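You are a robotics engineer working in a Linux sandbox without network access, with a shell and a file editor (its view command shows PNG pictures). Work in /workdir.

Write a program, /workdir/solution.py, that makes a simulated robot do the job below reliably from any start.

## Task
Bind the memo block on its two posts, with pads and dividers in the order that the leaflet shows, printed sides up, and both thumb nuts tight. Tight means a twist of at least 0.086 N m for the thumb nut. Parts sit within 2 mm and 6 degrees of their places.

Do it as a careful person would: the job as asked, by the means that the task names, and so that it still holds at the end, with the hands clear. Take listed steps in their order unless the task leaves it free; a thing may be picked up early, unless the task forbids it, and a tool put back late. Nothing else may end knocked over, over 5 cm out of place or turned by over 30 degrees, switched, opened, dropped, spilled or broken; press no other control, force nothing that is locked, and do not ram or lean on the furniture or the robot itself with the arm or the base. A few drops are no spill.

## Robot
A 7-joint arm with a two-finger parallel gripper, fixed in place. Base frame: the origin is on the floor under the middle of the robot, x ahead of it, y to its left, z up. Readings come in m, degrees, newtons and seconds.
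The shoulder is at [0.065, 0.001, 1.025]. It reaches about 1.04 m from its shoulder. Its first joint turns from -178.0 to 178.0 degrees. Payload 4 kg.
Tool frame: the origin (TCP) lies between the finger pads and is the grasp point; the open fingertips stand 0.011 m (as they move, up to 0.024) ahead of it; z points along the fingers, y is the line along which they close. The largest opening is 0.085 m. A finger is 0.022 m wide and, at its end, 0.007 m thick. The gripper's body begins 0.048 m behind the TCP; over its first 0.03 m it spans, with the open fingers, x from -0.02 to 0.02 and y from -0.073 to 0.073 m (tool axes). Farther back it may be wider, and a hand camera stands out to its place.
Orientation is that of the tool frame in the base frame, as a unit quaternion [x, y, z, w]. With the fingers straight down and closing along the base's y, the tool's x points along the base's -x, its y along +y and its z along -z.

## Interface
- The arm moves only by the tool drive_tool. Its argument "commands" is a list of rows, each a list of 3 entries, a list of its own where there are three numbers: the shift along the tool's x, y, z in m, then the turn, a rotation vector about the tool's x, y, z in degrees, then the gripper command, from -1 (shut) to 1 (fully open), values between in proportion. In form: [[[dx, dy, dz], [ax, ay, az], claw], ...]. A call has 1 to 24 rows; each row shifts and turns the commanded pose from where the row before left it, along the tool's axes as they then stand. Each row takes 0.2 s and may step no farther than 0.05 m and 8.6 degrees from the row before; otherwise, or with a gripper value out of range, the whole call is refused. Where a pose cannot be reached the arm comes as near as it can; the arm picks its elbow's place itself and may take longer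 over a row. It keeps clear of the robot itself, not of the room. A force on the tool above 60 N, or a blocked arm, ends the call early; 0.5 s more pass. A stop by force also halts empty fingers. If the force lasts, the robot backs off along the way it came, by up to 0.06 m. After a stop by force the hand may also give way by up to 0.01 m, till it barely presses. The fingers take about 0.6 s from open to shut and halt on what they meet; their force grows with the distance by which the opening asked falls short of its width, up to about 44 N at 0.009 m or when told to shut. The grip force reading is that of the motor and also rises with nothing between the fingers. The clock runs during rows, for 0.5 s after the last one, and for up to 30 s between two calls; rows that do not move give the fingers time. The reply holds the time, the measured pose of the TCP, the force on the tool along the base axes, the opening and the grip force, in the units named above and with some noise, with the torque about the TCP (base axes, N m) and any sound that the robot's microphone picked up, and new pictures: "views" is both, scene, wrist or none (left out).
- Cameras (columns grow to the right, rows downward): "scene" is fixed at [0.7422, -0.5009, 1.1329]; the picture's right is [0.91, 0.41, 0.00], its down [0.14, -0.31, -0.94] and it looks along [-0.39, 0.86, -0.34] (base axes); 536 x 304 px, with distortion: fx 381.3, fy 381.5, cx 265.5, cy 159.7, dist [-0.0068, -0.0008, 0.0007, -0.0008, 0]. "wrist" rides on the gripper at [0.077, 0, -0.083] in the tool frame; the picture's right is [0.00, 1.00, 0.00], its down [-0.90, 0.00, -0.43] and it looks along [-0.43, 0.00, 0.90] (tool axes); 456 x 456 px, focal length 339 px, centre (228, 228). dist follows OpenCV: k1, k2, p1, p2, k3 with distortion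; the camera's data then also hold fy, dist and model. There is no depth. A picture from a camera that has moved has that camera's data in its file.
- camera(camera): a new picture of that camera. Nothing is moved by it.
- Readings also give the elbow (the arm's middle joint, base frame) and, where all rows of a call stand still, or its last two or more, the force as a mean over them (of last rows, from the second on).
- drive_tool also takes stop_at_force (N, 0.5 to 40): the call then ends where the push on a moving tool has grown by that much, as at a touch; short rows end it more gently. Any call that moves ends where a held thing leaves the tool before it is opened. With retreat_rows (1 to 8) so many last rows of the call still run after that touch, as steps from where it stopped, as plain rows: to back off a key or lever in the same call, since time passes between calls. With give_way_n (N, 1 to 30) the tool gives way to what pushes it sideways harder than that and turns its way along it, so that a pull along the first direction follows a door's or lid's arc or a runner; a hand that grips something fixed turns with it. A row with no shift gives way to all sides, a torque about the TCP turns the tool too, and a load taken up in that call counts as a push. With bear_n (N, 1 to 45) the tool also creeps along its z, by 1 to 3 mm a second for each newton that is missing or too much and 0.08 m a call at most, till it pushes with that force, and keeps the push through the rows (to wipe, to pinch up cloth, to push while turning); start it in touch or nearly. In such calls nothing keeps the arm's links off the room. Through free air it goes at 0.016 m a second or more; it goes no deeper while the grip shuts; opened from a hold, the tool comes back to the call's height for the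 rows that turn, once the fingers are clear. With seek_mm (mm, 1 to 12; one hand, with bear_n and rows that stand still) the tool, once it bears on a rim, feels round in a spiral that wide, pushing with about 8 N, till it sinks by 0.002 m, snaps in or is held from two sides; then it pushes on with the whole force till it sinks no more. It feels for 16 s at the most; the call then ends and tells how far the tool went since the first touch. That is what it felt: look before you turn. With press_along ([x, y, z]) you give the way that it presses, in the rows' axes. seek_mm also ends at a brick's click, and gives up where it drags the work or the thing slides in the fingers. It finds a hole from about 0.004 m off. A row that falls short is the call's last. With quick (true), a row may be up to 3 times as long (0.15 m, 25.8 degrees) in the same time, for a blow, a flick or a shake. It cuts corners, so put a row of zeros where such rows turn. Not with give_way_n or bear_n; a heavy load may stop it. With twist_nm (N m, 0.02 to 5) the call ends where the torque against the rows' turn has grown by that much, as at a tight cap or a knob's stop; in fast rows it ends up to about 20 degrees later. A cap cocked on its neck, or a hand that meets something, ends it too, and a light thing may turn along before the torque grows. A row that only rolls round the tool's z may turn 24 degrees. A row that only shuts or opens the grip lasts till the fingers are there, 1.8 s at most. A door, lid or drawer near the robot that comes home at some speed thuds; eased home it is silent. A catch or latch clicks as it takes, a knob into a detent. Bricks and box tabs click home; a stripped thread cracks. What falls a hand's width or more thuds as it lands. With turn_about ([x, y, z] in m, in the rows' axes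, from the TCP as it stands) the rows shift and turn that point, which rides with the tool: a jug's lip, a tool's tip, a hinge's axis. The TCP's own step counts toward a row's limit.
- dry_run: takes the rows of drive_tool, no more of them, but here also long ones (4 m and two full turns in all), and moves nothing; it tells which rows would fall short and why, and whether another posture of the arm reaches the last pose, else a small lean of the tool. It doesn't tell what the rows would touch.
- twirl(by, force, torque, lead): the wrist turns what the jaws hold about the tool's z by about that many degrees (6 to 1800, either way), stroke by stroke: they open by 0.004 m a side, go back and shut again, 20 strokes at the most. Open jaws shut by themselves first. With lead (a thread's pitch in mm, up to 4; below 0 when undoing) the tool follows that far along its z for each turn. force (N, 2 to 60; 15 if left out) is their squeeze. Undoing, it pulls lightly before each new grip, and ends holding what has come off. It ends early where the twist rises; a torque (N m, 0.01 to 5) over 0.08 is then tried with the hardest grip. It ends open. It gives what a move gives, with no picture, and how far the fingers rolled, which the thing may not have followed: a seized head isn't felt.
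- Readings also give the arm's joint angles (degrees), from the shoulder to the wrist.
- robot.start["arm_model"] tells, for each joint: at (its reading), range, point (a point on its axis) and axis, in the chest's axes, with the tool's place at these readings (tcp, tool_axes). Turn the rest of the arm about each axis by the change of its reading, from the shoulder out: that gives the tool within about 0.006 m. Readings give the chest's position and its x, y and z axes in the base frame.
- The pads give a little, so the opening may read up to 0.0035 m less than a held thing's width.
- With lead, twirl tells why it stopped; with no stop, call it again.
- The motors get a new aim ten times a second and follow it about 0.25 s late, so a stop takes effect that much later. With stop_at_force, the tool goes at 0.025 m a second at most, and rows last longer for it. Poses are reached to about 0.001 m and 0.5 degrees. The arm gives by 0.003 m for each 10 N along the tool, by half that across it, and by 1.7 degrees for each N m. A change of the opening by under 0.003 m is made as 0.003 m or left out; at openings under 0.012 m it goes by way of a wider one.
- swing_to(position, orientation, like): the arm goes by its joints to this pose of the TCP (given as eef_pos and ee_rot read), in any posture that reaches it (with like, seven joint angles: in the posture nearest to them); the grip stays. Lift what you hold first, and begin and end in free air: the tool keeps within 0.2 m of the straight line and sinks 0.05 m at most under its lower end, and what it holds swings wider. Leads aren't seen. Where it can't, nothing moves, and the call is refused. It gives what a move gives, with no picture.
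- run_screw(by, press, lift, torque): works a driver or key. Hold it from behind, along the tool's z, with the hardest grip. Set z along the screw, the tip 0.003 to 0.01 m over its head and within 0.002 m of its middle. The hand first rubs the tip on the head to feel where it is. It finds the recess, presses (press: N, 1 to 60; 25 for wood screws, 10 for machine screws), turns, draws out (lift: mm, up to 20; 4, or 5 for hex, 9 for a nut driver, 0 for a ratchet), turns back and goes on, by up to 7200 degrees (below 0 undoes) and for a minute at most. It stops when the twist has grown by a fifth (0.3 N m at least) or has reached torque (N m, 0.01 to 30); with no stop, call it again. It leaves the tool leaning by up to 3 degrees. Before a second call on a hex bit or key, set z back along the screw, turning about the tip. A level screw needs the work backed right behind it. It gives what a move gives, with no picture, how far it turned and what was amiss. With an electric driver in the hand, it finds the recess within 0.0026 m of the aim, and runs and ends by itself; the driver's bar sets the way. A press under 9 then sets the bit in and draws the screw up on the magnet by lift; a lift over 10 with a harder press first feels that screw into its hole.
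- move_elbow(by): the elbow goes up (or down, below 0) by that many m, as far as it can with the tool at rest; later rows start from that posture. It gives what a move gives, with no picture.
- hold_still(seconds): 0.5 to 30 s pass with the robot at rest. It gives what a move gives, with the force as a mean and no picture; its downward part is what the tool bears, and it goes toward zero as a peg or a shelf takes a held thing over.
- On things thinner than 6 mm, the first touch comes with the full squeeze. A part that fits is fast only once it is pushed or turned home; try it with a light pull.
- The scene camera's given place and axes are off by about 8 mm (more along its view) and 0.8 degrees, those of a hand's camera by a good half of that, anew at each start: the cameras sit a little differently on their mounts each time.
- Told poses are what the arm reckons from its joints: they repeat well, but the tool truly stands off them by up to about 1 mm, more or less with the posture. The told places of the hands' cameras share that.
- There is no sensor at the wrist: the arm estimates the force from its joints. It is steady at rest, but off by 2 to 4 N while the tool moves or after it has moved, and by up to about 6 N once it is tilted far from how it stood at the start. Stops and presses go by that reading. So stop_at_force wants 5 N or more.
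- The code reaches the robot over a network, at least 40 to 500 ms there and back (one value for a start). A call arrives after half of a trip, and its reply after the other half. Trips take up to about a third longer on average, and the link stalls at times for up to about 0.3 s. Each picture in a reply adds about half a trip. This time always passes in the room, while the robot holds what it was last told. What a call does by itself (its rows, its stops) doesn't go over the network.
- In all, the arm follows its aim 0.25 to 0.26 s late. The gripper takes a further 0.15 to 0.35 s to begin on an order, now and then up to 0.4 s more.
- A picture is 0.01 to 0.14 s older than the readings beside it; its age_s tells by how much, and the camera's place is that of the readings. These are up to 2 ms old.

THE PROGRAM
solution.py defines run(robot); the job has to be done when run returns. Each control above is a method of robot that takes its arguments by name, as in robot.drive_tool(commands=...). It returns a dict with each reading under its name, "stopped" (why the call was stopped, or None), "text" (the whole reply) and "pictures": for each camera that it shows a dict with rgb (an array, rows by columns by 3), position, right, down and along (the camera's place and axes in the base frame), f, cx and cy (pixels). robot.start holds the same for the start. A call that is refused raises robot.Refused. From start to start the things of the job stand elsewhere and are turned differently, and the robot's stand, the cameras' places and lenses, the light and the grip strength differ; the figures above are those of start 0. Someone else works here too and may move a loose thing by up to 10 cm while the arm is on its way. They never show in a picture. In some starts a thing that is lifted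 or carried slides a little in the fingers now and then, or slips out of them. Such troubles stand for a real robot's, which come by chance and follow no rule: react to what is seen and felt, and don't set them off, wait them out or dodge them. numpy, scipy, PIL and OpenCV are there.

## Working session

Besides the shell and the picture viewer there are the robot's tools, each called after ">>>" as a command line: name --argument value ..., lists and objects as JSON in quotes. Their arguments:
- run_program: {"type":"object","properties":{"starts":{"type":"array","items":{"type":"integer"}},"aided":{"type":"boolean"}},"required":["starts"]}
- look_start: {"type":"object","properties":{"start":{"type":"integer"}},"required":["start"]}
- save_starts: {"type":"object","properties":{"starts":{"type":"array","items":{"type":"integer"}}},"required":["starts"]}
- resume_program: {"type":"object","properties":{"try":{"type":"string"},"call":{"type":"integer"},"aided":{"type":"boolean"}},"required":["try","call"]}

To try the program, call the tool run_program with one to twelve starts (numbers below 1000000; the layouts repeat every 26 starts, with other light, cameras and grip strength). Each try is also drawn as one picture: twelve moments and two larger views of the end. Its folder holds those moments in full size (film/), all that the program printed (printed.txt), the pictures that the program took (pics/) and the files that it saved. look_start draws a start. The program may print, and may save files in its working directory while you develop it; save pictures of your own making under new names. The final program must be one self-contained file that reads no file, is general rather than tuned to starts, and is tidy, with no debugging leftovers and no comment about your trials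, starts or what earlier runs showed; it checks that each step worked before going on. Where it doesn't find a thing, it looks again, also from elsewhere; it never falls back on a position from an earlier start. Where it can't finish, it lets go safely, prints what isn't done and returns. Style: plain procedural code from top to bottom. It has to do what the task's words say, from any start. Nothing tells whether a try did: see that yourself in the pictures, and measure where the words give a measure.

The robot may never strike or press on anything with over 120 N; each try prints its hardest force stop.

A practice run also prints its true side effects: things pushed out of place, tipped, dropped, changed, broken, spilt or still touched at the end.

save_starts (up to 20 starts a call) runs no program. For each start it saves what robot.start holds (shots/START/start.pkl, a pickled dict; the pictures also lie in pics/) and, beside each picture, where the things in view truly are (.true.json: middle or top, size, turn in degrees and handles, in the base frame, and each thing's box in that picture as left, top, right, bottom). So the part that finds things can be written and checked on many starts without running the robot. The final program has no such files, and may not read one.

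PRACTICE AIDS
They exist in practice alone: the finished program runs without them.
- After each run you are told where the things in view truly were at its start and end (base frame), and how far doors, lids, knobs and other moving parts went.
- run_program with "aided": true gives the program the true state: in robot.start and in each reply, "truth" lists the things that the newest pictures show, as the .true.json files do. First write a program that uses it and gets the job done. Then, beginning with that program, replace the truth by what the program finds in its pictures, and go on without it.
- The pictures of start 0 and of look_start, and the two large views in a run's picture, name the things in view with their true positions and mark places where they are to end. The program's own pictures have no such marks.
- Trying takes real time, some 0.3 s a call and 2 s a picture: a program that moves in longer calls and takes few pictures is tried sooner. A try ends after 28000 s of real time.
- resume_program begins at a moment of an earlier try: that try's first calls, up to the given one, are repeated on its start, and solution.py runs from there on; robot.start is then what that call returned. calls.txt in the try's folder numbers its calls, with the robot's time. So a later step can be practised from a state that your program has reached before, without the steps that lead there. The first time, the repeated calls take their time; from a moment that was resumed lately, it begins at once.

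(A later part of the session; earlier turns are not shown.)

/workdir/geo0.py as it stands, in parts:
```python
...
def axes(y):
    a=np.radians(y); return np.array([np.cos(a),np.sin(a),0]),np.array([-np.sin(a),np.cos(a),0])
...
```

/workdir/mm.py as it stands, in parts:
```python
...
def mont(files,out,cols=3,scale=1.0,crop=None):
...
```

View /workdir/tmp/m.png

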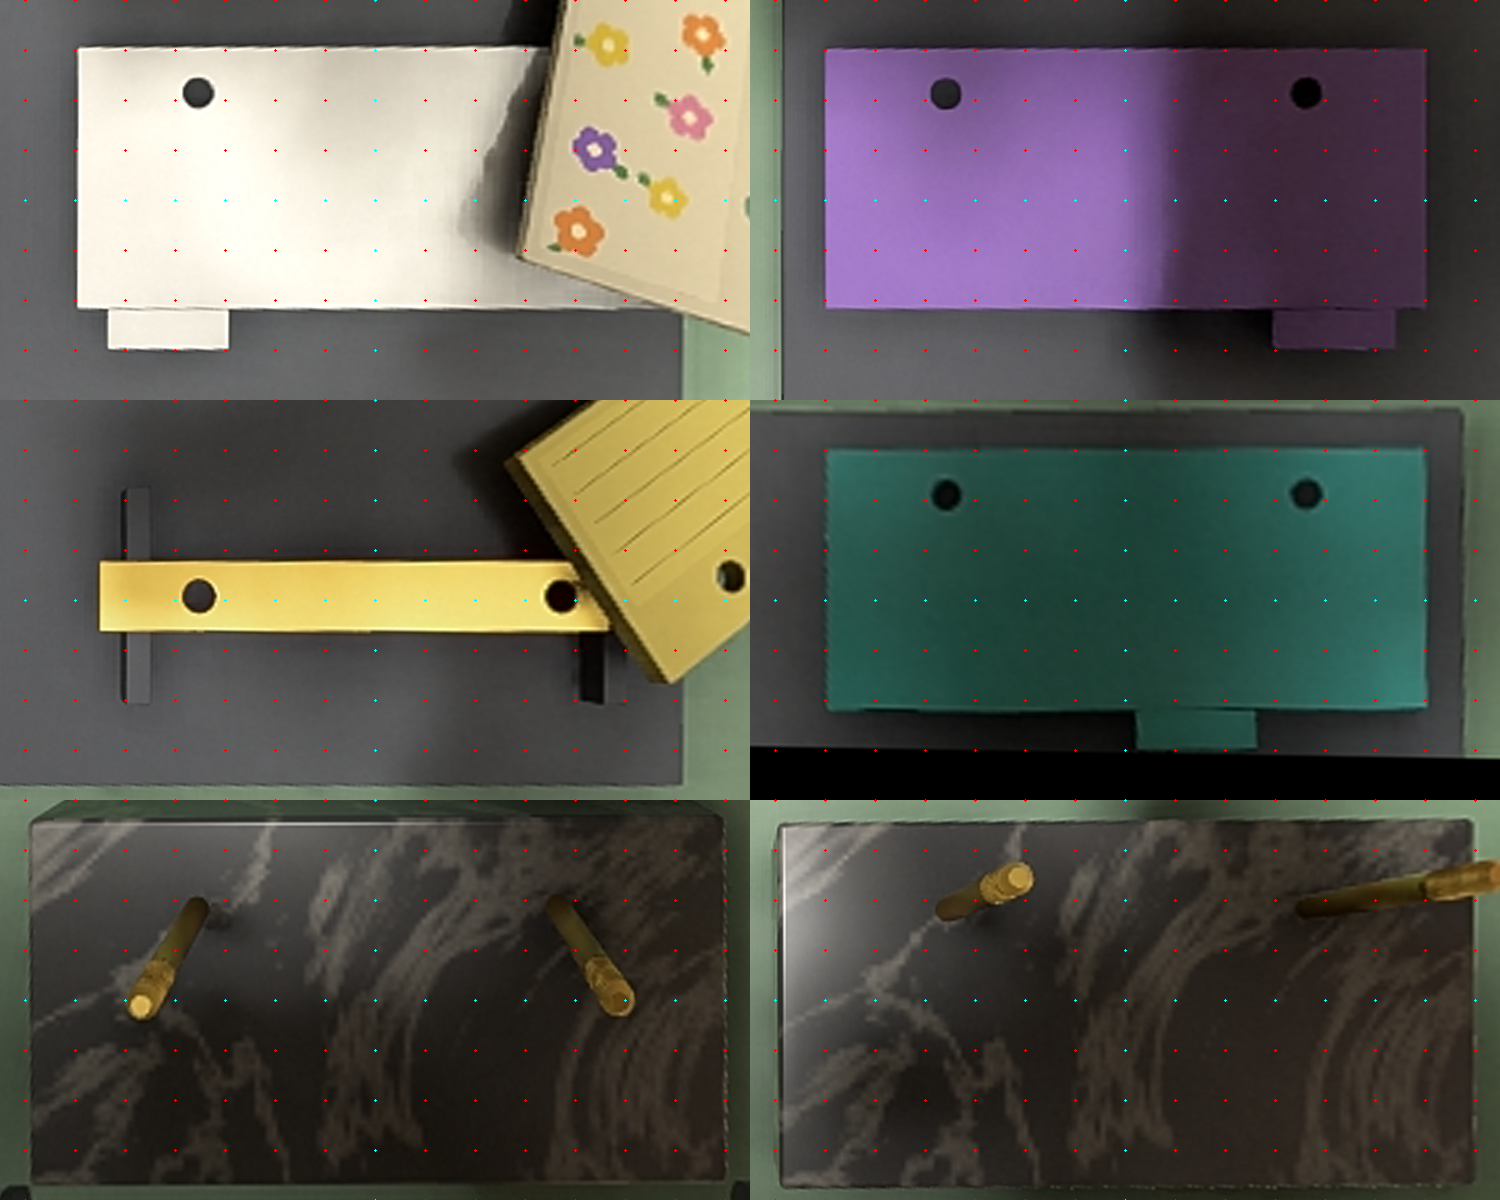

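```bash
cd /workdir; mkdir -p src data; cat > src/a_head.py <<'E'
"""Binds the memo block: stacks its parts on the two posts and tightens both thumb nuts."""
from types import SimpleNamespace as Record

import cv2
import numpy as np
from scipy.optimize import least_squares, linear_sum_assignment
from scipy.spatial.transform import Rotation

MM = 0.001
UP = np.array([0.0, 0.0, 1.0])
TABLE_Z = 0.74

# The arm and its hand, in the tool's axes where they belong to the tool.
SHOULDER = np.array([0.06, 0.0, 1.025])
WRIST_TO_TCP = 0.3095
WRIST_RANGE = (0.275, 0.726)
MAX_ROLL = 163.0
FULL_GAP = 0.085
TIP_BY_GAP = np.array([[0, 12, 25, 42, 51, 55, 68, 85], [23.9, 24.0, 23.7, 22.2, 20.8, 20.1, 16.8, 10.8]]) * MM
CAMERA_AT = np.array([0.0768, 0.0, -0.0832])
CAMERA_AXES = Rotation.from_euler('xyz', [-25.52, 0, 90], degrees=True).as_matrix()

E
cat > src/c_geom.py <<'E'

# ---------------------------------------------------------------- geometry

def unit(v):
    return v / np.maximum(np.linalg.norm(v, axis=-1, keepdims=True), 1e-12)


def wrap(degrees):
    return (degrees + 180.0) % 360.0 - 180.0


def turn(axis, degrees):
    return Rotation.from_euler(axis, degrees, degrees=True).as_matrix()


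def pose(position, axes=np.eye(3)):
    T = np.eye(4)
    T[:3, :3], T[:3, 3] = axes, position
    return T


def inverse(T):
    return pose(-T[:3, :3].T @ T[:3, 3], T[:3, :3].T)


def apply(T, points):
    return np.asarray(points) @ T[:3, :3].T + T[:3, 3]


def shifted(T, by):
    return pose(T[:3, 3] + by, T[:3, :3])


def nudged(T, step):
    """The pose moved by a shift and a rotation vector, both in its own axes."""
    return T @ pose(step[:3], Rotation.from_rotvec(step[3:]).as_matrix())


def heading(v):
    return np.degrees(np.arctan2(v[1], v[0]))


def toward(degrees):
    return np.array([np.cos(np.radians(degrees)), np.sin(np.radians(degrees)), 0.0])


def bearing(point):
    return heading(point - SHOULDER)


def angle_between(a, b):
    return np.degrees(np.arccos(np.clip(unit(a) @ unit(b), -1, 1)))


def fingers_down(yaw, lean=0.0):
    """Tool axes with the camera toward yaw; a lean takes the wrist away from the camera's side."""
    return turn('z', yaw) @ np.diag([1.0, -1.0, -1.0]) @ turn('y', lean)


def split_axes(axes):
    """Tool axes as a yaw of the upright tool and the rotation vector that then tips it."""
    across = np.cross(-UP, axes[:, 2])
    tip = unit(across) * np.arctan2(np.linalg.norm(across), -axes[2, 2])
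    return heading(Rotation.from_rotvec(-tip).apply(axes[:, 0])), tip


def wrist_of(T):
    return T[:3, 3] - WRIST_TO_TCP * T[:3, 2]


def roll_of(T):
    """How far the camera is turned from pointing away from the robot: about the last joint's angle."""
    return wrap(split_axes(T[:3, :3])[0] - bearing(wrist_of(T)))


def reachable(T):
    span = np.linalg.norm(wrist_of(T) - SHOULDER)
    return WRIST_RANGE[0] < span < WRIST_RANGE[1] and abs(roll_of(T)) < MAX_ROLL


def tip_ahead(gap):
    return np.interp(gap, *TIP_BY_GAP)

E
cat > src/d_arm.py <<'E'

# ---------------------------------------------------------------- moving the arm

def tool_pose(reading):
    return pose(reading['eef_pos'], Rotation.from_quat(reading['ee_rot']).as_matrix())


def note(job, reading, aim=None):
    """Keeps a reply. The commanded pose is the aim, unless the arm has ended somewhere else."""
    job.reading, job.tool = reading, tool_pose(reading)
    off = inverse(job.tool if aim is None else aim) @ job.tool
    near = np.linalg.norm(off[:3, 3]) < 2.5 * MM and Rotation.from_matrix(off[:3, :3]).magnitude() < 0.025
    job.aim = aim if aim is not None and near else job.tool
    return near


def between(A, B, step=0.04):
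    """Poses along the straight line from A to B; the tool turns the way that its last joint allows."""
    (yaw, tip), (_, end_tip) = split_axes(A[:3, :3]), split_axes(B[:3, :3])
    swing = roll_of(B) - roll_of(A) + wrap(bearing(wrist_of(B)) - bearing(wrist_of(A)))
    rotation = abs(swing) + np.degrees(np.linalg.norm(end_tip - tip))
    count = int(max(1, np.ceil(np.linalg.norm(B[:3, 3] - A[:3, 3]) / step), np.ceil(rotation / 8.0)))
    return [pose(A[:3, 3] + k * (B[:3, 3] - A[:3, 3]),
                 Rotation.from_rotvec(tip + k * (end_tip - tip)).as_matrix() @ fingers_down(yaw + k * swing))
            for k in np.arange(1, count + 1) / count]


def follow(job, path, gap=None, **options):
    """Drives through the poses, one row each. Tells whether the arm got to the last one unhindered."""
    job.gap = job.gap if gap is None else gap
    claw = float(np.clip(2 * job.gap / FULL_GAP - 1, -1, 1))
    for first in range(0, len(path), 24):
        part, rows, before = path[first:first + 24], [], job.aim
        for T in part:
            step = inverse(before) @ T
            rows.append([step[:3, 3].tolist(), Rotation.from_matrix(step[:3, :3]).as_rotvec(degrees=True).tolist(), claw])
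            before = T
        reading = job.robot.drive_tool(commands=rows, views='none', **options)
        if reading['stopped']:
            line = unit(part[-1][:3, 3] - job.aim[:3, 3])
            note(job, reading, shifted(job.aim, line * (line @ (reading['eef_pos'] - job.aim[:3, 3]))))
            return False
        if first + 24 < len(path) and np.linalg.norm(reading['eef_pos'] - before[:3, 3]) < 0.01:
            job.aim = before
        elif not note(job, reading, before):
            return False
    return True


def move(job, *goals, gap=None, step=0.04):
    path = [job.aim]
    for goal in goals:
        path += between(path[-1], goal, step)
    return follow(job, path[1:] + [path[-1]], gap)

E
cat > src/t_collect.py <<'E'
import pickle,time
def run(robot):
    job=Record(robot=robot,gap=FULL_GAP); note(job,robot.start)
    T={}
    def upd(r):
        for t in r.get('truth',[]): T[(t['name'],tuple(np.round(t['centre'],2)))]=t
    upd(robot.start)
    out=[]
    def shot(tag,G):
        ok=move(job,G)
        r=robot.camera(camera='wrist'); upd(r)
        out.append(dict(tag=tag,pic=r['pictures']['wrist'],tool=job.tool,aim=G))
        off=inverse(G)@job.tool
        print(tag,ok,np.round(off[:3,3]*1000,1),np.round(Rotation.from_matrix(off[:3,:3]).as_rotvec(degrees=True),2),job.reading['joint angles'],round(roll_of(G)),job.reading['clock'])
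    def cam(p,yaw,lean):
        R=fingers_down(yaw,lean); return pose(np.array(p)-R@CAMERA_AT,R)
    base=[t for t in T.values() if 'base' in t['name']][0]
    b=np.array(base['centre']); az=bearing(b)
    for k in (2,1,0,-1,-2):
        a=az+25*k
        shot('survey',cam(SHOULDER*[1,1,0]+toward(a)*0.5+UP*1.19,a,36))
    y=base['yaw']
    y=y if abs(wrap(y+90-az))<90 else y+180
    shot('base',cam(b*[1,1,0]+UP*0.98,y+90,16))
    for yy in (y,y+180):
        shot('base',cam(b*[1,1,0]+UP*0.98+toward(yy)*0.05,yy,0))
    move(job,shifted(job.aim,UP*0.03))
    things=[t for t in T.values() if not any(w in t['name'] for w in ('board','leaflet','base'))]
    for t in sorted(things,key=lambda t:bearing(np.array(t['centre']))):
        c=np.array(t['centre']); a=bearing(c); r=np.linalg.norm((c-SHOULDER)[:2])
        if r>0.8: shot(t['name'],cam(c*[1,1,0]+UP*0.96-toward(a)*0.04,a,28))
        else: shot(t['name'],cam(c*[1,1,0]+UP*0.96,a,16))
    pickle.dump(dict(start={k:v for k,v in robot.start.items()},shots=out,truth=list(T.values())),open('out.pkl','wb'))
E
cat src/a_head.py src/c_geom.py src/d_arm.py src/t_collect.py > solution.py
```

```text
(no output)
```

>>> run_program --starts '[12,18,7]' --aided true

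```text
start 12: the program ran to its end; ended at 66 s after 43 calls; force stops 0; side effects: none; picture: runs/007_start12/film.png
truly, at the start (base frame, m): memo block base middle [0.555, 0.416, 0.773], turned -24.0 degrees; blue paper pad middle [0.345, 0.845, 0.742], turned 110.0 degrees; purple tab divider middle [0.711, 0.326, 0.754], turned -45.0 degrees; green paper pad middle [0.089, 0.676, 0.752], turned 160.0 degrees; teal tab divider middle [0.376, 0.636, 0.754], turned -49.0 degrees; yellow paper pad middle [0.793, 0.296, 0.754], turned 123.0 degrees; red tab divider middle [0.238, 0.515, 0.754], turned -49.0 degrees; orange paper pad middle [0.459, 0.537, 0.742], turned -168.0 degrees; white tab divider middle [0.816, 0.22, 0.754], turned -46.0 degrees; pink paper pad middle [0.328, 0.459, 0.751], turned 145.0 degrees; floral memo cover middle [0.778, 0.028, 0.745], turned -160.0 degrees; brass binding strip middle [0.689, 0.092, 0.754], turned -45.0 degrees; thumb nut middle [0.515, 0.202, 0.75], turned 30.0 degrees; thumb nut middle [0.492, 0.267, 0.746], turned 98.0 degrees; cover board middle [0.701, 0.21, 0.746], turned -45.0 degrees
truly, at the end (base frame, m): memo block base middle [0.555, 0.416, 0.773], turned -24.0 degrees; blue paper pad middle [0.345, 0.845, 0.742], turned 110.0 degrees; purple tab divider middle [0.711, 0.326, 0.754], turned -45.0 degrees; green paper pad middle [0.089, 0.676, 0.752], turned 160.0 degrees; teal tab divider middle [0.376, 0.636, 0.754], turned -49.0 degrees; yellow paper pad middle [0.793, 0.296, 0.754], turned 123.0 degrees; red tab divider middle [0.238, 0.515, 0.754], turned -49.0 degrees; orange paper pad middle [0.459, 0.537, 0.742], turned -168.0 degrees; white tab divider middle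 [0.816, 0.22, 0.754], turned -46.0 degrees; pink paper pad middle [0.328, 0.459, 0.751], turned 145.0 degrees; floral memo cover middle [0.778, 0.028, 0.745], turned -160.0 degrees; brass binding strip middle [0.689, 0.092, 0.754], turned -45.0 degrees; thumb nut middle [0.515, 0.202, 0.75], turned 30.0 degrees; thumb nut middle [0.492, 0.267, 0.746], turned 98.0 degrees; pad board middle [0.26, 0.634, 0.746], turned -49.0 degrees
survey True [-0.5 -0.6  0.4] [-0.03 -0.   -0.22] [63.1, 2.9, -27.8, 109.5, 2.8, 32.0, -2.1] 0 6.4
survey True [-1.2  0.5  0.4] [-0.15 -0.09 -0.28] [48.8, 2.4, -16.5, 109.8, 1.4, 32.1, -0.7] 0 8.8
survey True [-0.2 -0.2  0.2] [-0.06 -0.08 -0.05] [35.1, 2.0, -4.9, 109.9, 0.3, 32.2, -0.1] 0 11.2
survey True [ 0.9  0.2 -0.4] [-0.02  0.19 -0.2 ] [21.3, 1.6, 6.8, 110.3, -0.8, 31.9, 1.2] 0 13.7
survey True [ 1.1 -0.7 -0.5] [ 0.31  0.24 -0.2 ] [7.5, 1.3, 18.5, 110.6, -2.4, 31.9, 2.8] 0 16.2
base True [ 1.1 -0.9  0.3] [-0.1  -0.19 -0.21] [27.2, 40.0, -11.0, 84.0, -1.4, 42.9, 32.3] 32 20.3
base True [-0.4 -0.5  0.5] [-0.22  0.05 -0.35] [48.7, 52.4, 16.5, 52.6, -13.3, 76.8, -58.9] -66 24.2
base True [0.9 0.6 0.2] [-0.16 -0.2  -0.1 ] [31.8, 57.2, -19.2, 43.9, 16.4, 80.5, 110.9] 118 30.0
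floral memo cover True [ 2.1 -1.3 -0.4] [ 0.16 -0.01 -0.06] [8.8, 47.5, 13.1, 72.0, -14.1, 45.9, 9.6] 0 37.2
brass binding strip True [ 0.9 -1.  -0.4] [ 0.01  0.01 -0.13] [15.1, 37.9, 11.0, 92.0, -12.4, 35.1, 10.3] 0 39.0
white tab divider True [ 0.3 -1.8 -0.1] [-0.18 -0.12  0.07] [20.3, 57.0, 10.6, 51.4, -10.6, 56.4, 5.1] 0 41.1
yellow paper pad True [ 1.  -2.   0.3] [-0.02  0.04 -0.38] [26.2, 57.6, 11.2, 50.1, -11.4, 57.1, 5.8] 0 42.8
thumb nut True [ 0.2 -0.2 -0.1] [-0.15  0.18  0.03] [30.0, 24.2, 8.0, 119.3, -9.3, 20.7, 9.0] 0 45.6
purple tab divider True [ 0.8 -1.1 -0.1] [-0.11  0.27 -0.53] [31.4, 48.4, 9.6, 70.0, -10.2, 46.2, 7.1] 0 48.0
thumb nut True [ 0.1  0.2 -0.3] [ 0.11  0.15 -0.27] [36.3, 25.1, 6.4, 117.4, -8.1, 21.7, 8.1] 0 50.4
orange paper pad True [-1.5 -0.9  0.4] [ 0.03 -0.17 -0.1 ] [55.9, 41.3, 4.5, 84.8, -5.1, 38.2, 4.1] 0 53.1
pink paper pad True [-1.5 -0.5  0.3] [-0.22 -0.1  -0.17] [61.8, 27.4, 2.7, 113.0, -2.6, 23.8, 2.6] 0 55.1
teal tab divider True [-1.1 -2.1  0.8] [ 0.05 -0.31 -0.27] [64.5, 46.2, 1.7, 74.4, -1.7, 43.7, 1.4] 0 57.3
red tab divider True [-1.7 -0.6  0.6] [-0.29 -0.12 -0.12] [70.8, 28.8, -0.3, 110.5, 0.9, 24.8, -0.7] 0 59.5
blue paper pad False [-1.7 -2.3  0.6] [-0.07 -0.29 -0.13] [71.9, 63.5, 1.3, 43.0, -1.4, 45.8, 0.6] 0 62.6
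green paper pad True [-1.  -0.2  0.2] [-0.28  0.27 -0.2 ] [86.2, 42.1, -2.4, 83.3, 3.0, 38.4, -2.0] 0 65.4

start 18: the program ran to its end; ended at 59 s after 45 calls; force stops 0; side effects: none; picture: runs/007_start18/film.png
truly, at the start (base frame, m): memo block base middle [0.441, 0.471, 0.773], turned -62.0 degrees; blue paper pad middle [0.274, 0.561, 0.753], turned 121.0 degrees; purple tab divider middle [0.594, 0.37, 0.754], turned -49.0 degrees; green paper pad middle [0.017, 0.635, 0.752], turned 120.0 degrees; teal tab divider middle [0.293, 0.675, 0.754], turned -43.0 degrees; yellow paper pad middle [0.402, 0.266, 0.75], turned 179.0 degrees; red tab divider middle [0.167, 0.54, 0.757], turned -43.0 degrees; orange paper pad middle [0.146, 0.516, 0.754], turned -146.0 degrees; white tab divider middle [0.691, 0.255, 0.754], turned -49.0 degrees; pink paper pad middle [0.08, 0.726, 0.755], turned 156.0 degrees; floral memo cover middle [0.684, 0.235, 0.756], turned 53.0 degrees; brass binding strip middle [0.554, 0.139, 0.754], turned -49.0 degrees; thumb nut middle [0.539, 0.084, 0.749], turned 32.0 degrees; thumb nut middle [0.604, 0.038, 0.746], turned -105.0 degrees; pad board middle [0.178, 0.662, 0.746], turned -43.0 degrees
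truly, at the end (base frame, m): memo block base middle [0.441, 0.471, 0.773], turned -62.0 degrees; blue paper pad middle [0.274, 0.561, 0.753], turned 121.0 degrees; purple tab divider middle [0.594, 0.37, 0.754], turned -49.0 degrees; green paper pad middle [0.017, 0.635, 0.752], turned 120.0 degrees; teal tab divider middle [0.293, 0.675, 0.754], turned -43.0 degrees; yellow paper pad middle [0.402, 0.266, 0.75], turned 179.0 degrees; red tab divider middle [0.167, 0.54, 0.757], turned -43.0 degrees; orange paper pad middle [0.146, 0.516, 0.754], turned -146.0 degrees; white tab divider middle [0.691, 0.255, 0.754], turned -49.0 degrees; pink paper pad middle [0.08, 0.726, 0.755], turned 156.0 degrees; floral memo cover middle [0.684, 0.235, 0.756], turned 53.0 degrees; brass binding strip middle [0.554, 0.139, 0.754], turned -49.0 degrees; thumb nut middle [0.539, 0.084, 0.749], turned 32.0 degrees; thumb nut middle [0.604, 0.038, 0.746], turned -105.0 degrees; pad board middle [0.178, 0.662, 0.746], turned -43.0 degrees
survey True [ 0.2 -0.4 -0.3] [0.32 0.12 0.04] [90.9, 2.0, -10.0, 109.9, -0.2, 32.0, 0.4] 0 3.8
survey True [-0.2 -0.1  0.3] [ 0.07  0.19 -0.36] [75.6, 1.7, -0.1, 110.4, -0.6, 31.7, 1.1] 0 6.3
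survey True [ 0.2  0.1 -0.3] [ 0.03 -0.   -0.15] [60.7, 1.5, 10.2, 110.4, -1.0, 32.2, 1.3] 0 8.7
survey True [ 0.9 -0.4 -0.4] [ 0.19  0.14 -0.17] [46.1, 1.3, 21.1, 110.6, -2.3, 32.1, 2.6] 0 11.2
survey True [ 0.3 -1.2  0.4] [0.   0.11 0.07] [31.4, 1.2, 31.5, 111.0, -2.4, 31.9, 2.6] 0 13.7
base True [-0.2 -0.7 -0.3] [-0.14  0.2   0.05] [64.3, 34.4, 10.6, 94.5, 2.8, 37.3, -30.2] -29 17.6
base True [-1.2  0.1 -0.6] [ 0.16  0.04 -0.15] [65.1, 50.2, 27.4, 59.4, -21.4, 74.7, -102.8] -115 21.6
base True [ 1.   0.1 -0.4] [ 0.1  -0.06 -0.25] [42.5, 46.8, -12.9, 64.3, 9.9, 70.0, 63.4] 69 27.4
front panel False [ 1.7 -2.6  0. ] [-0.01 -0.11 -0.17] [-0.9, 57.3, 14.6, 51.0, -15.0, 57.2, 7.4] 0 33.3
thumb nut True [-0.9  0.7 -0.2] [ 0.01  0.45 -0.06] [10.8, 28.6, 9.8, 111.1, -12.0, 24.6, 11.4] 0 35.9
thumb nut True [-0.6  0.5 -0.2] [-0.03  0.27 -0.03] [15.9, 23.1, 8.1, 121.6, -10.6, 19.5, 10.6] 0 37.4
brass binding strip True [-0.8  0.5  0.3] [-0.04  0.24  0.04] [20.9, 25.6, 7.2, 116.7, -9.2, 21.8, 9.0] 0 39.0
floral memo cover True [-0.8  0.3 -0.4] [-0.02  0.24 -0.08] [25.7, 40.9, 8.7, 85.8, -9.6, 37.7, 7.6] 0 41.1
white tab divider True [-0.5 -0.1 -0.3] [-0.1   0.25 -0.13] [26.7, 42.4, 8.4, 82.6, -9.3, 39.3, 7.2] 0 42.5
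purple tab divider True [-1.1 -0.3 -0.5] [-0.03  0.26  0.04] [38.0, 38.9, 5.5, 89.7, -6.3, 35.3, 5.2] 0 44.4
yellow paper pad True [-1.7  0.1  0.2] [-0.21  0.22 -0.01] [41.0, 18.2, 3.9, 130.7, -4.4, 15.0, 4.5] 0 46.8
blue paper pad False [-1.9 -1.5  0.6] [-0.19 -0.09 -0.18] [69.4, 34.2, 0.2, 99.6, 0.3, 30.3, -0.2] 0 49.5
teal tab divider True [-0.1  0.4 -0.6] [-0.04 -0.08 -0.06] [70.5, 46.6, -0.5, 73.4, 0.5, 44.1, -0.1] 0 51.3
red tab divider True [-0.7  0.6 -0.9] [-0.02  0.5   0.02] [76.6, 29.1, -2.7, 109.8, 3.1, 24.6, -2.7] 0 53.4
orange paper pad True [-0.7  1.  -0.2] [-0.13  0.16  0.02] [78.2, 26.7, -2.9, 114.5, 3.7, 22.7, -3.3] 0 54.8
pink paper pad True [-0.1  0.3 -1.1] [-0.18  0.35 -0.05] [86.6, 48.0, -3.4, 70.7, 3.9, 45.1, -2.4] 0 57.1
green paper pad True [-1.1  0.5 -1.2] [-0.24  0.58 -0.01] [90.7, 37.6, -4.8, 92.5, 5.7, 33.5, -4.5] 0 58.9

start 7: the program ran to its end; ended at 60 s after 43 calls; force stops 0; side effects: none; picture: runs/007_start7/film.png
truly, at the start (base frame, m): memo block base middle [0.494, 0.457, 0.773], turned 116.0 degrees; blue paper pad middle [0.199, 0.46, 0.757], turned -175.0 degrees; purple tab divider middle [0.67, 0.308, 0.754], turned -44.0 degrees; green paper pad middle [0.093, 0.547, 0.748], turned -129.0 degrees; teal tab divider middle [0.345, 0.575, 0.754], turned -49.0 degrees; yellow paper pad middle [0.874, 0.207, 0.751], turned -145.0 degrees; red tab divider middle [0.206, 0.455, 0.754], turned -49.0 degrees; orange paper pad middle [0.376, 0.743, 0.742], turned 93.0 degrees; white tab divider middle [0.777, 0.203, 0.754], turned -44.0 degrees; pink paper pad middle [0.34, 0.52, 0.756], turned -144.0 degrees; floral memo cover middle [0.459, 0.184, 0.745], turned 137.0 degrees; brass binding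 strip middle [0.651, 0.075, 0.754], turned -44.0 degrees; thumb nut middle [0.378, 0.359, 0.746], turned 70.0 degrees; thumb nut middle [0.541, 0.209, 0.752], turned 22.0 degrees; pad board middle [0.23, 0.575, 0.746], turned -49.0 degrees
truly, at the end (base frame, m): memo block base middle [0.494, 0.457, 0.773], turned 116.0 degrees; blue paper pad middle [0.199, 0.46, 0.757], turned -175.0 degrees; purple tab divider middle [0.67, 0.308, 0.754], turned -44.0 degrees; green paper pad middle [0.093, 0.547, 0.748], turned -129.0 degrees; teal tab divider middle [0.345, 0.575, 0.754], turned -49.0 degrees; yellow paper pad middle [0.874, 0.207, 0.751], turned -145.0 degrees; red tab divider middle [0.206, 0.455, 0.754], turned -49.0 degrees; orange paper pad middle [0.376, 0.743, 0.742], turned 93.0 degrees; white tab divider middle [0.777, 0.203, 0.754], turned -44.0 degrees; pink paper pad middle [0.34, 0.52, 0.756], turned -144.0 degrees; floral memo cover middle [0.459, 0.184, 0.745], turned 137.0 degrees; brass binding strip middle [0.651, 0.075, 0.754], turned -44.0 degrees; thumb nut middle [0.378, 0.359, 0.746], turned 70.0 degrees; thumb nut middle [0.541, 0.209, 0.752], turned 22.0 degrees; pad board middle [0.23, 0.575, 0.746], turned -49.0 degrees
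survey True [ 0.2 -0.   0.1] [0.01 0.23 0.  ] [82.9, 2.2, -13.8, 109.9, 1.0, 31.8, -0.8] 0 3.8
survey True [ 0.7  0.1 -0.1] [-0.1  -0.28  0.26] [67.9, 2.1, -3.5, 109.6, 0.2, 32.7, -0.2] 0 6.3
survey True [ 0.1 -0.3 -0.1] [ 0.2  -0.08 -0.12] [53.3, 1.7, 7.3, 110.2, -1.2, 32.3, 1.4] 0 8.9
survey True [ 0.4  0.1 -0.8] [-0.13 -0.12 -0.12] [39.1, 1.3, 18.2, 110.4, -0.9, 32.4, 1.1] 0 11.3
survey True [ 0.6 -0.2 -1.1] [ 0.02  0.   -0.26] [24.4, 1.0, 29.0, 110.8, -2.0, 32.2, 2.5] 0 13.9
base True [-0.6 -1.2  0.3] [ 0.04 -0.2  -0.24] [55.6, 36.7, 6.2, 89.6, 4.6, 39.5, -28.1] -26 17.7
base True [-0.6  0.3 -0.2] [-0.13  0.22  0.01] [57.6, 53.6, 23.6, 51.3, -19.1, 78.4, -103.1] -113 21.8
base True [ 0.6 -0.5  0. ] [-0.06 -0.1  -0.15] [37.9, 50.6, -14.9, 57.0, 12.0, 73.6, 65.2] 72 27.6
brass binding strip True [-0.2 -0.3 -0.3] [-0.05 -0.22 -0.19] [13.6, 33.7, 9.6, 100.4, -10.7, 30.8, 9.5] 0 33.2
yellow paper pad True [-0.4 -0.7  0.1] [-0.15 -0.02 -0.34] [17.8, 55.1, 8.0, 61.9, -10.5, 35.6, 6.7] 0 35.9
white tab divider True [-0.8 -0.3 -0.6] [-0.13 -0.    0.  ] [19.7, 50.5, 8.4, 65.2, -8.7, 48.8, 5.4] 0 37.5
thumb nut True [-0.6 -0.4 -0.6] [ 0.04  0.22 -0.06] [28.0, 26.6, 6.3, 114.5, -7.8, 23.0, 7.5] 0 40.0
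floral memo cover True [-0.2 -0.  -1.1] [0.1  0.15 0.04] [28.8, 18.6, 5.4, 129.4, -7.2, 16.1, 7.4] 0 41.8
purple tab divider True [-0.6 -0.  -0.1] [-0.16  0.04  0.01] [30.1, 42.9, 5.9, 81.4, -6.3, 40.0, 4.7] 0 44.5
thumb nut True [-0.5 -0.5 -0.7] [ 0.  -0.1  0.2] [49.9, 22.5, 2.0, 122.2, -2.5, 19.4, 2.4] 0 47.3
pink paper pad True [ 0.1 -1.1 -0.4] [-0.16 -0.03 -0.05] [61.5, 33.2, -0.3, 101.3, 0.8, 29.6, -0.7] 0 49.5
teal tab divider True [-1.4 -1.4 -0.4] [-0.2  -0.17 -0.15] [63.2, 38.3, -0.9, 90.8, 1.2, 34.9, -0.9] 0 51.1
orange paper pad True [-0.8 -1.7  0.3] [-0.11 -0.34 -0.06] [66.4, 51.0, -1.3, 70.8, 2.1, 30.4, -1.5] 0 53.2
red tab divider True [-0.6 -0.6 -1. ] [-0.06 -0.11 -0.06] [70.8, 22.4, -1.7, 122.4, 2.2, 19.3, -2.0] 0 56.0
blue paper pad True [-0.6 -0.1 -0.6] [-0.13 -0.2   0.01] [71.5, 22.7, -2.0, 121.8, 2.4, 19.7, -2.1] 0 57.5
green paper pad True [-1.1 -1.3 -0.4] [-0.08 -0.31 -0.11] [83.4, 29.2, -4.5, 109.4, 5.4, 25.9, -4.8] 0 59.5
```

```bash
cd /workdir; ls runs; cat runs/*_start12/printed.txt
```

```text
002_start1
004_start2
006_start2
007_start12
007_start18
007_start7
survey True [-0.5 -0.6  0.4] [-0.03 -0.   -0.22] [63.1, 2.9, -27.8, 109.5, 2.8, 32.0, -2.1] 0 6.4
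survey True [-1.2  0.5  0.4] [-0.15 -0.09 -0.28] [48.8, 2.4, -16.5, 109.8, 1.4, 32.1, -0.7] 0 8.8
survey True [-0.2 -0.2  0.2] [-0.06 -0.08 -0.05] [35.1, 2.0, -4.9, 109.9, 0.3, 32.2, -0.1] 0 11.2
survey True [ 0.9  0.2 -0.4] [-0.02  0.19 -0.2 ] [21.3, 1.6, 6.8, 110.3, -0.8, 31.9, 1.2] 0 13.7
survey True [ 1.1 -0.7 -0.5] [ 0.31  0.24 -0.2 ] [7.5, 1.3, 18.5, 110.6, -2.4, 31.9, 2.8] 0 16.2
base True [ 1.1 -0.9  0.3] [-0.1  -0.19 -0.21] [27.2, 40.0, -11.0, 84.0, -1.4, 42.9, 32.3] 32 20.3
base True [-0.4 -0.5  0.5] [-0.22  0.05 -0.35] [48.7, 52.4, 16.5, 52.6, -13.3, 76.8, -58.9] -66 24.2
base True [0.9 0.6 0.2] [-0.16 -0.2  -0.1 ] [31.8, 57.2, -19.2, 43.9, 16.4, 80.5, 110.9] 118 30.0
floral memo cover True [ 2.1 -1.3 -0.4] [ 0.16 -0.01 -0.06] [8.8, 47.5, 13.1, 72.0, -14.1, 45.9, 9.6] 0 37.2
brass binding strip True [ 0.9 -1.  -0.4] [ 0.01  0.01 -0.13] [15.1, 37.9, 11.0, 92.0, -12.4, 35.1, 10.3] 0 39.0
white tab divider True [ 0.3 -1.8 -0.1] [-0.18 -0.12  0.07] [20.3, 57.0, 10.6, 51.4, -10.6, 56.4, 5.1] 0 41.1
yellow paper pad True [ 1.  -2.   0.3] [-0.02  0.04 -0.38] [26.2, 57.6, 11.2, 50.1, -11.4, 57.1, 5.8] 0 42.8
thumb nut True [ 0.2 -0.2 -0.1] [-0.15  0.18  0.03] [30.0, 24.2, 8.0, 119.3, -9.3, 20.7, 9.0] 0 45.6
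purple tab divider True [ 0.8 -1.1 -0.1] [-0.11  0.27 -0.53] [31.4, 48.4, 9.6, 70.0, -10.2, 46.2, 7.1] 0 48.0
thumb nut True [ 0.1  0.2 -0.3] [ 0.11  0.15 -0.27] [36.3, 25.1, 6.4, 117.4, -8.1, 21.7, 8.1] 0 50.4
orange paper pad True [-1.5 -0.9  0.4] [ 0.03 -0.17 -0.1 ] [55.9, 41.3, 4.5, 84.8, -5.1, 38.2, 4.1] 0 53.1
pink paper pad True [-1.5 -0.5  0.3] [-0.22 -0.1  -0.17] [61.8, 27.4, 2.7, 113.0, -2.6, 23.8, 2.6] 0 55.1
teal tab divider True [-1.1 -2.1  0.8] [ 0.05 -0.31 -0.27] [64.5, 46.2, 1.7, 74.4, -1.7, 43.7, 1.4] 0 57.3
red tab divider True [-1.7 -0.6  0.6] [-0.29 -0.12 -0.12] [70.8, 28.8, -0.3, 110.5, 0.9, 24.8, -0.7] 0 59.5
blue paper pad False [-1.7 -2.3  0.6] [-0.07 -0.29 -0.13] [71.9, 63.5, 1.3, 43.0, -1.4, 45.8, 0.6] 0 62.6
green paper pad True [-1.  -0.2  0.2] [-0.28  0.27 -0.2 ] [86.2, 42.1, -2.4, 83.3, 3.0, 38.4, -2.0] 0 65.4
```

```bash
cd /workdir; for s in 12 18 7; do cp runs/007_start$s/out.pkl data/d$s.pkl; done; python3 - <<'E'
import pickle,mm
d=pickle.load(open('data/d12.pkl','rb')); e=pickle.load(open('data/d18.pkl','rb'))
ims=[s['pic']['rgb'][:,:,::-1] for s in d['shots'][:8]]+[d['shots'][i]['pic']['rgb'][:,:,::-1] for i in (11,12,19,20)]+[e['shots'][i]['pic']['rgb'][:,:,::-1] for i in (8,10,12,19)]
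mm.mont(ims,'tmp/m.png',4,0.85)
E
```

```text
(no output)
```

View /workdir/tmp/m.png

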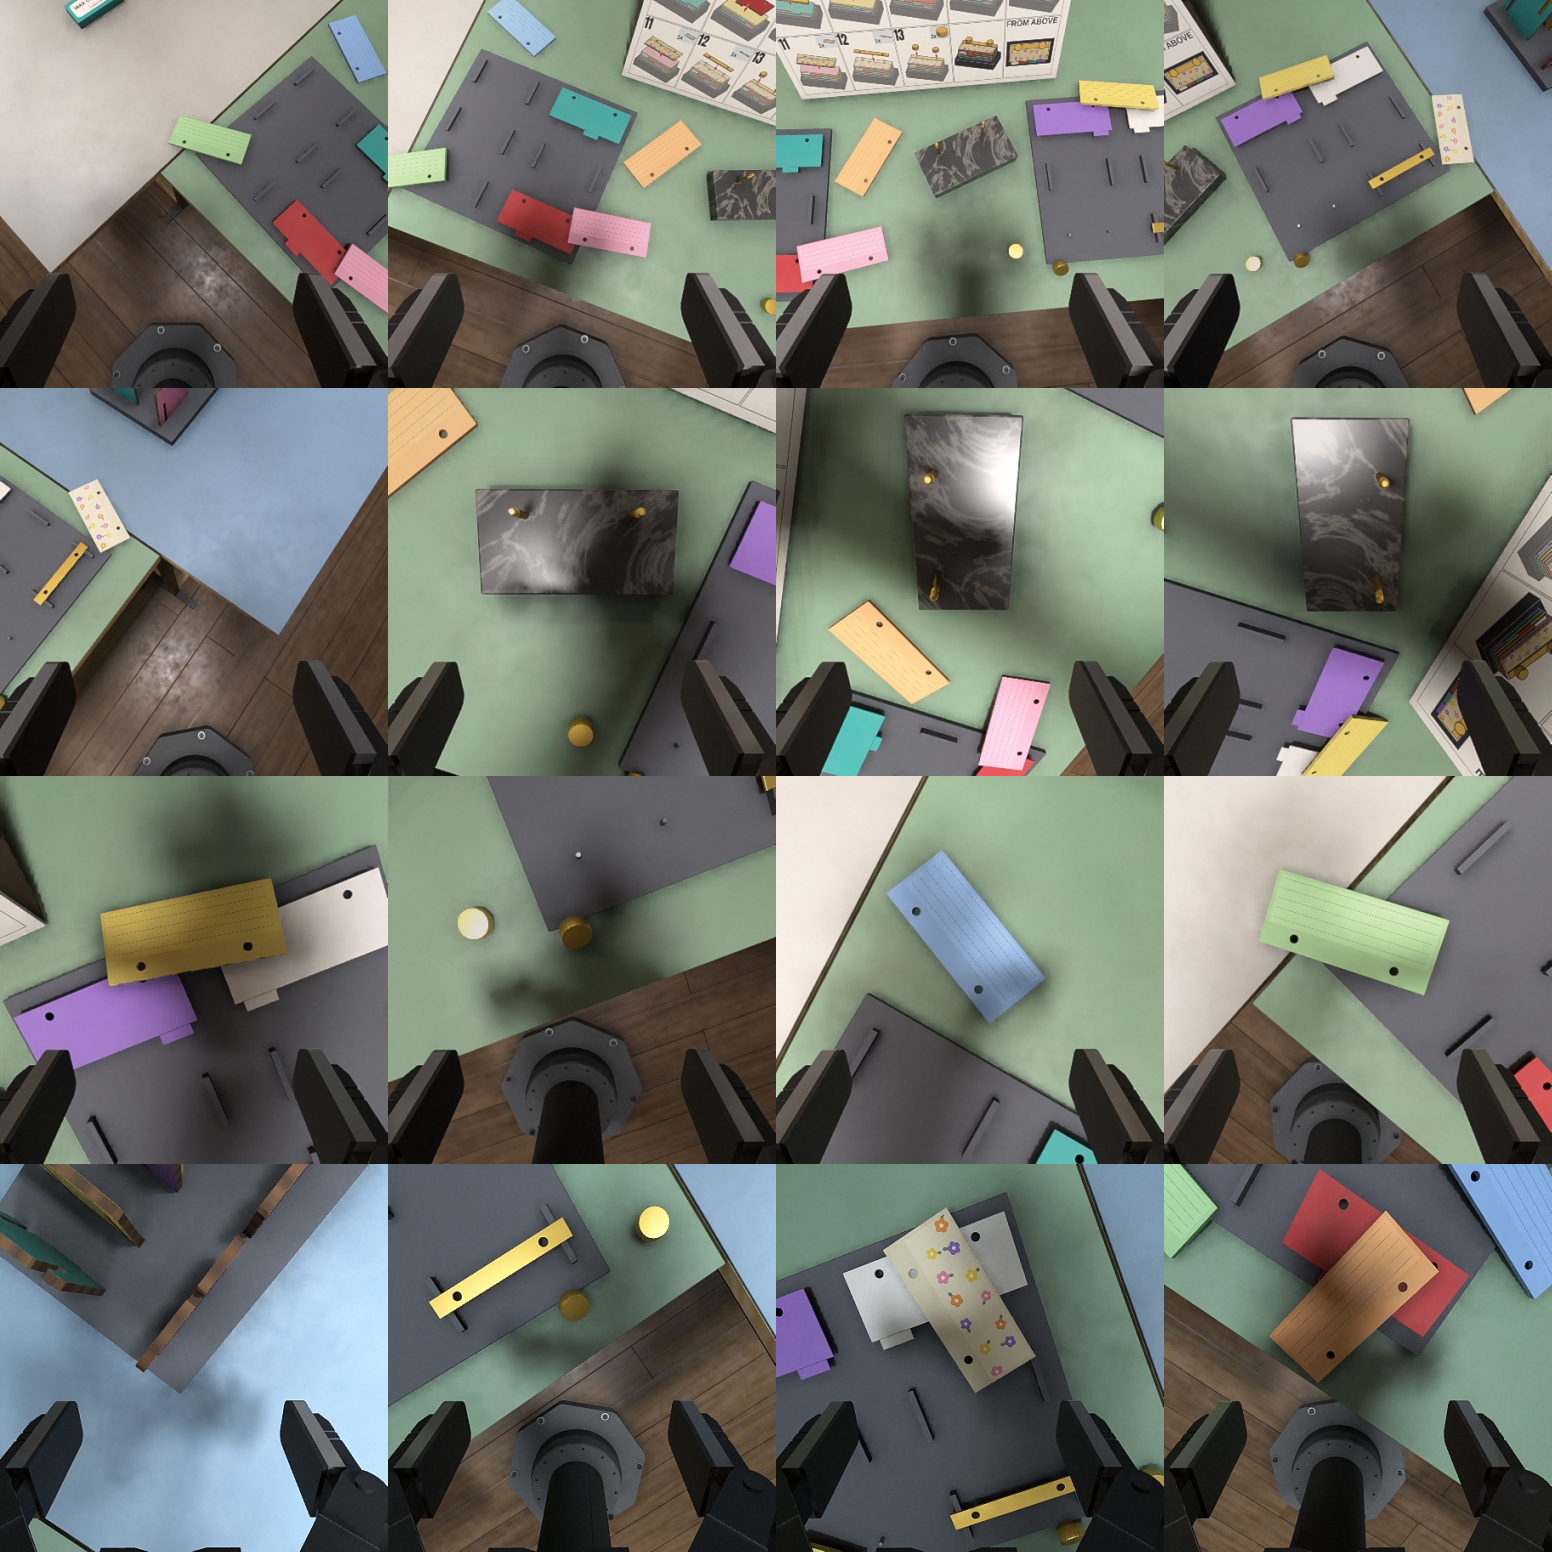

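```bash
cd /workdir; cat > src/t_mech.py <<'E'
import pickle,time
def run(robot):
    job=Record(robot=robot,gap=FULL_GAP); note(job,robot.start)
    out=[]
    def st(tag):
        r=job.reading; off=inverse(job.aim)@job.tool
        print(tag,r['clock'],r['eef_pos'],'off',np.round(off[:3,3]*1000,1),'F',r['contact_force'],'gap',r['finger_gap'],r['grip_force'],(r['stopped'] or '')[:40])
    def shot(tag):
        r=robot.camera(camera='wrist'); out.append(dict(tag=tag,pic=r['pictures']['wrist'],tool=job.tool,gap=job.reading['finger_gap']))
        return r
    def touch(d,f=5,v=None):
        v=job.aim[:3,2] if v is None else v
        n=int(np.ceil(d/0.003))
        return not follow(job,[shifted(job.aim,v*d*k/n) for k in range(1,n+1)],stop_at_force=f)
    def grip(g): follow(job,[job.aim],g)
    def lift(h): move(job,shifted(job.aim,UP*h))
    b=np.array([0.555,0.416,0]); by=-24
    def place(yaw,off,h,g):
        c=b+toward(by+90)*0.001+off
        G=pose(c+UP*(0.807+h+0.004),fingers_down(yaw))
        move(job,shifted(G,UP*0.05+toward(by+90)*0.07-G[:3,0]*0.03)); shot('side'); st('side')
        move(job,shifted(G,UP*0.02),G); st('hover')
        follow(job,[job.aim]*3); st('hover2')
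        shot('hover')
        touch(0.05); st('down'); shot('down')
        grip(g); st('open'); lift(0.09); grip(0.085); shot('after')
    # orange, flat on the table
    G=pose([0.459,0.537,0.775],fingers_down(12))
    move(job,shifted(G,UP*0.1),gap=0.06); move(job,G); st('pre')
    touch(0.02); st('touch')
    grip(0.048); st('grip'); lift(0.08); st('lift'); shot('held')
    place(by+180,0*b,0.0207,0.06)
    # teal on rails
    c=np.array([0.376,0.636,0.755+0.0207-0.004])+toward(-49+90)*0.004-toward(-49)*0.013
    G=pose(c,fingers_down(-49))
    move(job,shifted(G,UP*0.1),gap=0.064); move(job,shifted(G,UP*0.01)); touch(0.01); st('pre')
    grip(0.048); st('grip'); lift(0.08); st('lift'); shot('held')
    place(by,-toward(by)*0.013,0.0207-0.002,0.06)
    # strip
    G=pose([0.689,0.092,0.755+0.024-0.004],fingers_down(-45))
    move(job,shifted(G,UP*0.1),gap=0.026); move(job,shifted(G,UP*0.01)); touch(0.01); st('pre')
    grip(0.010); st('grip'); lift(0.08); st('lift'); shot('held')
    place(by,toward(by+90)*0.017,0.024-0.002,0.024)
    # nut
    G=pose([0.492,0.267,0.743+0.0238],fingers_down(30))
    move(job,shifted(G,UP*0.1),gap=0.036); move(job,shifted(G,UP*0.015)); touch(0.015); st('pre'); shot('prenut')
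    grip(0.018); st('grip'); lift(0.1); st('lift'); shot('held')
    post=b+toward(by+90)*0.018+toward(by)*0.036
    G=pose(post+UP*(0.807+0.003+0.0238+0.004),fingers_down(40))
    move(job,shifted(G,UP*0.03),G); st('hover'); touch(0.015); st('on'); shot('on')
    for i in range(3):
        r=robot.twirl(by=1800,force=15,torque=0.12,lead=0.8); note(job,r); print(r['text'])
        if r['stopped']: break
    job.gap=0.04; lift(0.08); grip(0.085); shot('nut')
    # drag
    c=np.array([0.345,0.845,0.744]); a=bearing(c); R=fingers_down(a,32)
    G=pose(c-R[:,2]*0.024-toward(a)*0.01+UP*0.02,R)
    move(job,shifted(G,UP*0.1-toward(a)*0.2),shifted(G,UP*0.03),gap=0.0); move(job,G); st('pre')
    touch(0.03,5,-UP); st('touch'); move(job,shifted(job.aim,-UP*0.001)); st('press')
    move(job,shifted(job.aim,-toward(a)*0.04),step=0.005); st('drag'); lift(0.1); grip(0.085); shot('dragged')
    pickle.dump(out,open('out.pkl','wb'))
E
cat src/a_head.py src/c_geom.py src/d_arm.py src/t_mech.py > solution.py
```

```text
(no output)
```

>>> run_program --starts '[12]' --aided true

```text
start 12: the program ran to its end; ended at 290 s after 76 calls; force stops 0; side effects: none; picture: runs/008_start12/film.png
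truly, at the start (base frame, m): memo block base middle [0.555, 0.416, 0.773], turned -24.0 degrees; blue paper pad middle [0.345, 0.845, 0.742], turned 110.0 degrees; purple tab divider middle [0.711, 0.326, 0.754], turned -45.0 degrees; green paper pad middle [0.089, 0.676, 0.752], turned 160.0 degrees; teal tab divider middle [0.376, 0.636, 0.754], turned -49.0 degrees; yellow paper pad middle [0.793, 0.296, 0.754], turned 123.0 degrees; red tab divider middle [0.238, 0.515, 0.754], turned -49.0 degrees; orange paper pad middle [0.459, 0.537, 0.742], turned -168.0 degrees; white tab divider middle [0.816, 0.22, 0.754], turned -46.0 degrees; pink paper pad middle [0.328, 0.459, 0.751], turned 145.0 degrees; floral memo cover middle [0.778, 0.028, 0.745], turned -160.0 degrees; brass binding strip middle [0.689, 0.092, 0.754], turned -45.0 degrees; thumb nut middle [0.515, 0.202, 0.75], turned 30.0 degrees; thumb nut middle [0.492, 0.267, 0.746], turned 98.0 degrees; cover board middle [0.701, 0.21, 0.746], turned -45.0 degrees
truly, at the end (base frame, m): memo block base middle [0.556, 0.416, 0.773], turned -25.0 degrees; blue paper pad middle [0.335, 0.818, 0.742], turned 111.0 degrees; purple tab divider middle [0.711, 0.326, 0.754], turned -45.0 degrees; green paper pad middle [0.089, 0.676, 0.752], turned 160.0 degrees; teal tab divider middle [0.38, 0.636, 0.754], turned -43.0 degrees; yellow paper pad middle [0.793, 0.296, 0.754], turned 124.0 degrees; red tab divider middle [0.238, 0.515, 0.754], turned -49.0 degrees; orange paper pad middle [0.557, 0.418, 0.768], turned -25.0 degrees; white tab divider middle [0.816, 0.219, 0.754], turned -46.0 degrees; pink paper pad middle [0.328, 0.459, 0.751], turned 145.0 degrees; floral memo cover middle [0.778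, 0.028, 0.745], turned -160.0 degrees; brass binding strip middle [0.563, 0.433, 0.771], turned -24.0 degrees; thumb nut middle [0.515, 0.202, 0.75], turned 30.0 degrees; thumb nut middle [0.596, 0.418, 0.806], turned 109.0 degrees; pad board middle [0.26, 0.634, 0.746], turned -49.0 degrees; memo block leaflet middle [0.677, 0.608, 0.873], turned -45.0 degrees
8, 0.4326, 0.8158] off [ 0.4 -0.3  0. ] F [-0.8, 0.3, -0.6] gap 0.0139 17.4 stopped in row 9: the force on the tool 
open 74.9 [0.5628, 0.4326, 0.8158] off [ 0.4 -0.3  0. ] F [-1.3, -0.1, -0.1] gap 0.0241 0.0 
pre 83.8 [0.4919, 0.2671, 0.7669] off [-0.  -0.1 -0.1] F [-2.1, -0.9, 0.4] gap 0.0365 0.1 
grip 85.4 [0.4917, 0.267, 0.7668] off [-0.3 -0.1  0. ] F [-1.9, -1.0, 0.3] gap 0.022 18.5 
lift 86.9 [0.492, 0.2664, 0.8674] off [-0.3  0.5 -0.6] F [-1.1, 0.5, -0.4] gap 0.022 18.1 
hover 89.3 [0.5945, 0.4175, 0.8375] off [-0.7 -0.2  0.3] F [-2.2, -0.1, -1.3] gap 0.022 18.2 
on 91.1 [0.5952, 0.4177, 0.8303] off [-0.1  0.1  0. ] F [-1.9, 0.5, 0.3] gap 0.022 18.5 stopped in row 5: the force on the tool 
clock: 152.9
eef_pos: [0.5959, 0.4182, 0.828]
ee_rot: [-0.421, 0.907, 0.004, -0.001]
contact_force: [-0.8, 0.5, -0.9]
mean force: [-0.82, 0.47, -0.85]
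ft_torque: [0.0, -0.24, 0.51]
finger_gap: 0.0328
grip_force: 0.0
joint angles: [44.8, 63.7, 23.5, 41.9, -21.9, 77.4, -159.1]
elbow: [0.3321, 0.263, 1.209]
chest position: [-0.0, -0.0001, 1.0248]
chest axes: [[1.0, 0.0, 0.0], [0.0, 1.0, 0.0], [0.0, 0.0, 1.0]]
fingers rolled: 890.0
strokes: 6
clock: 223.1
eef_pos: [0.5965, 0.4189, 0.8272]
ee_rot: [-0.419, 0.908, -0.001, 0.006]
contact_force: [-0.3, -1.1, -1.0]
mean force: [-0.22, -0.87, -1.04]
ft_torque: [0.43, 0.01, 0.32]
finger_gap: 0.0325
grip_force: 0.0
joint angles: [45.8, 63.4, 25.0, 43.1, -22.7, 76.2, -159.0]
elbow: [0.3267, 0.267, 1.211]
chest position: [-0.0, -0.0001, 1.0248]
chest axes: [[1.0, 0.0, 0.0], [0.0, 1.0, 0.0], [0.0, 0.0, 1.0]]
fingers rolled: 900.0
strokes: 6
clock: 271.3
eef_pos: [0.5962, 0.4185, 0.8269]
ee_rot: [0.966, 0.26, 0.003, 0.001]
contact_force: [-2.7, -1.5, -1.3]
mean force: [-2.73, -1.45, -1.25]
ft_torque: [0.21, -0.15, 0.36]
finger_gap: 0.0328
grip_force: 0.1
joint angles: [36.8, 63.1, -3.9, 41.5, 3.9, 75.2, -9.4]
elbow: [0.364, 0.2201, 1.215]
chest position: [-0.0, -0.0001, 1.0248]
chest axes: [[1.0, 0.0, 0.0], [0.0, 1.0, 0.0], [0.0, 0.0, 1.0]]
fingers rolled: 373.0
strokes: 5
stopped: the twist at the wrist rose to the torque asked for
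pre 280.1 [0.3369, 0.8237, 0.7834] off [-0.6 -0.9  0.8] F [-2.0, -0.2, 0.0] gap 0.0 30.5 
touch 282.4 [0.3378, 0.8234, 0.7704] off [-0.   0.1 -0. ] F [-0.4, 0.0, -0.7] gap 0.0 29.3 stopped in row 8: the force on the tool 
press 283.5 [0.3378, 0.8235, 0.7704] off [ 0.6  0.  -0.8] F [-0.6, -0.6, 0.4] gap 0.0 29.0 
drag 286.2 [0.3243, 0.7847, 0.7704] off [-0.3 -0.3 -1.4] F [-1.2, 0.7, 1.6] gap 0.0 28.8
```

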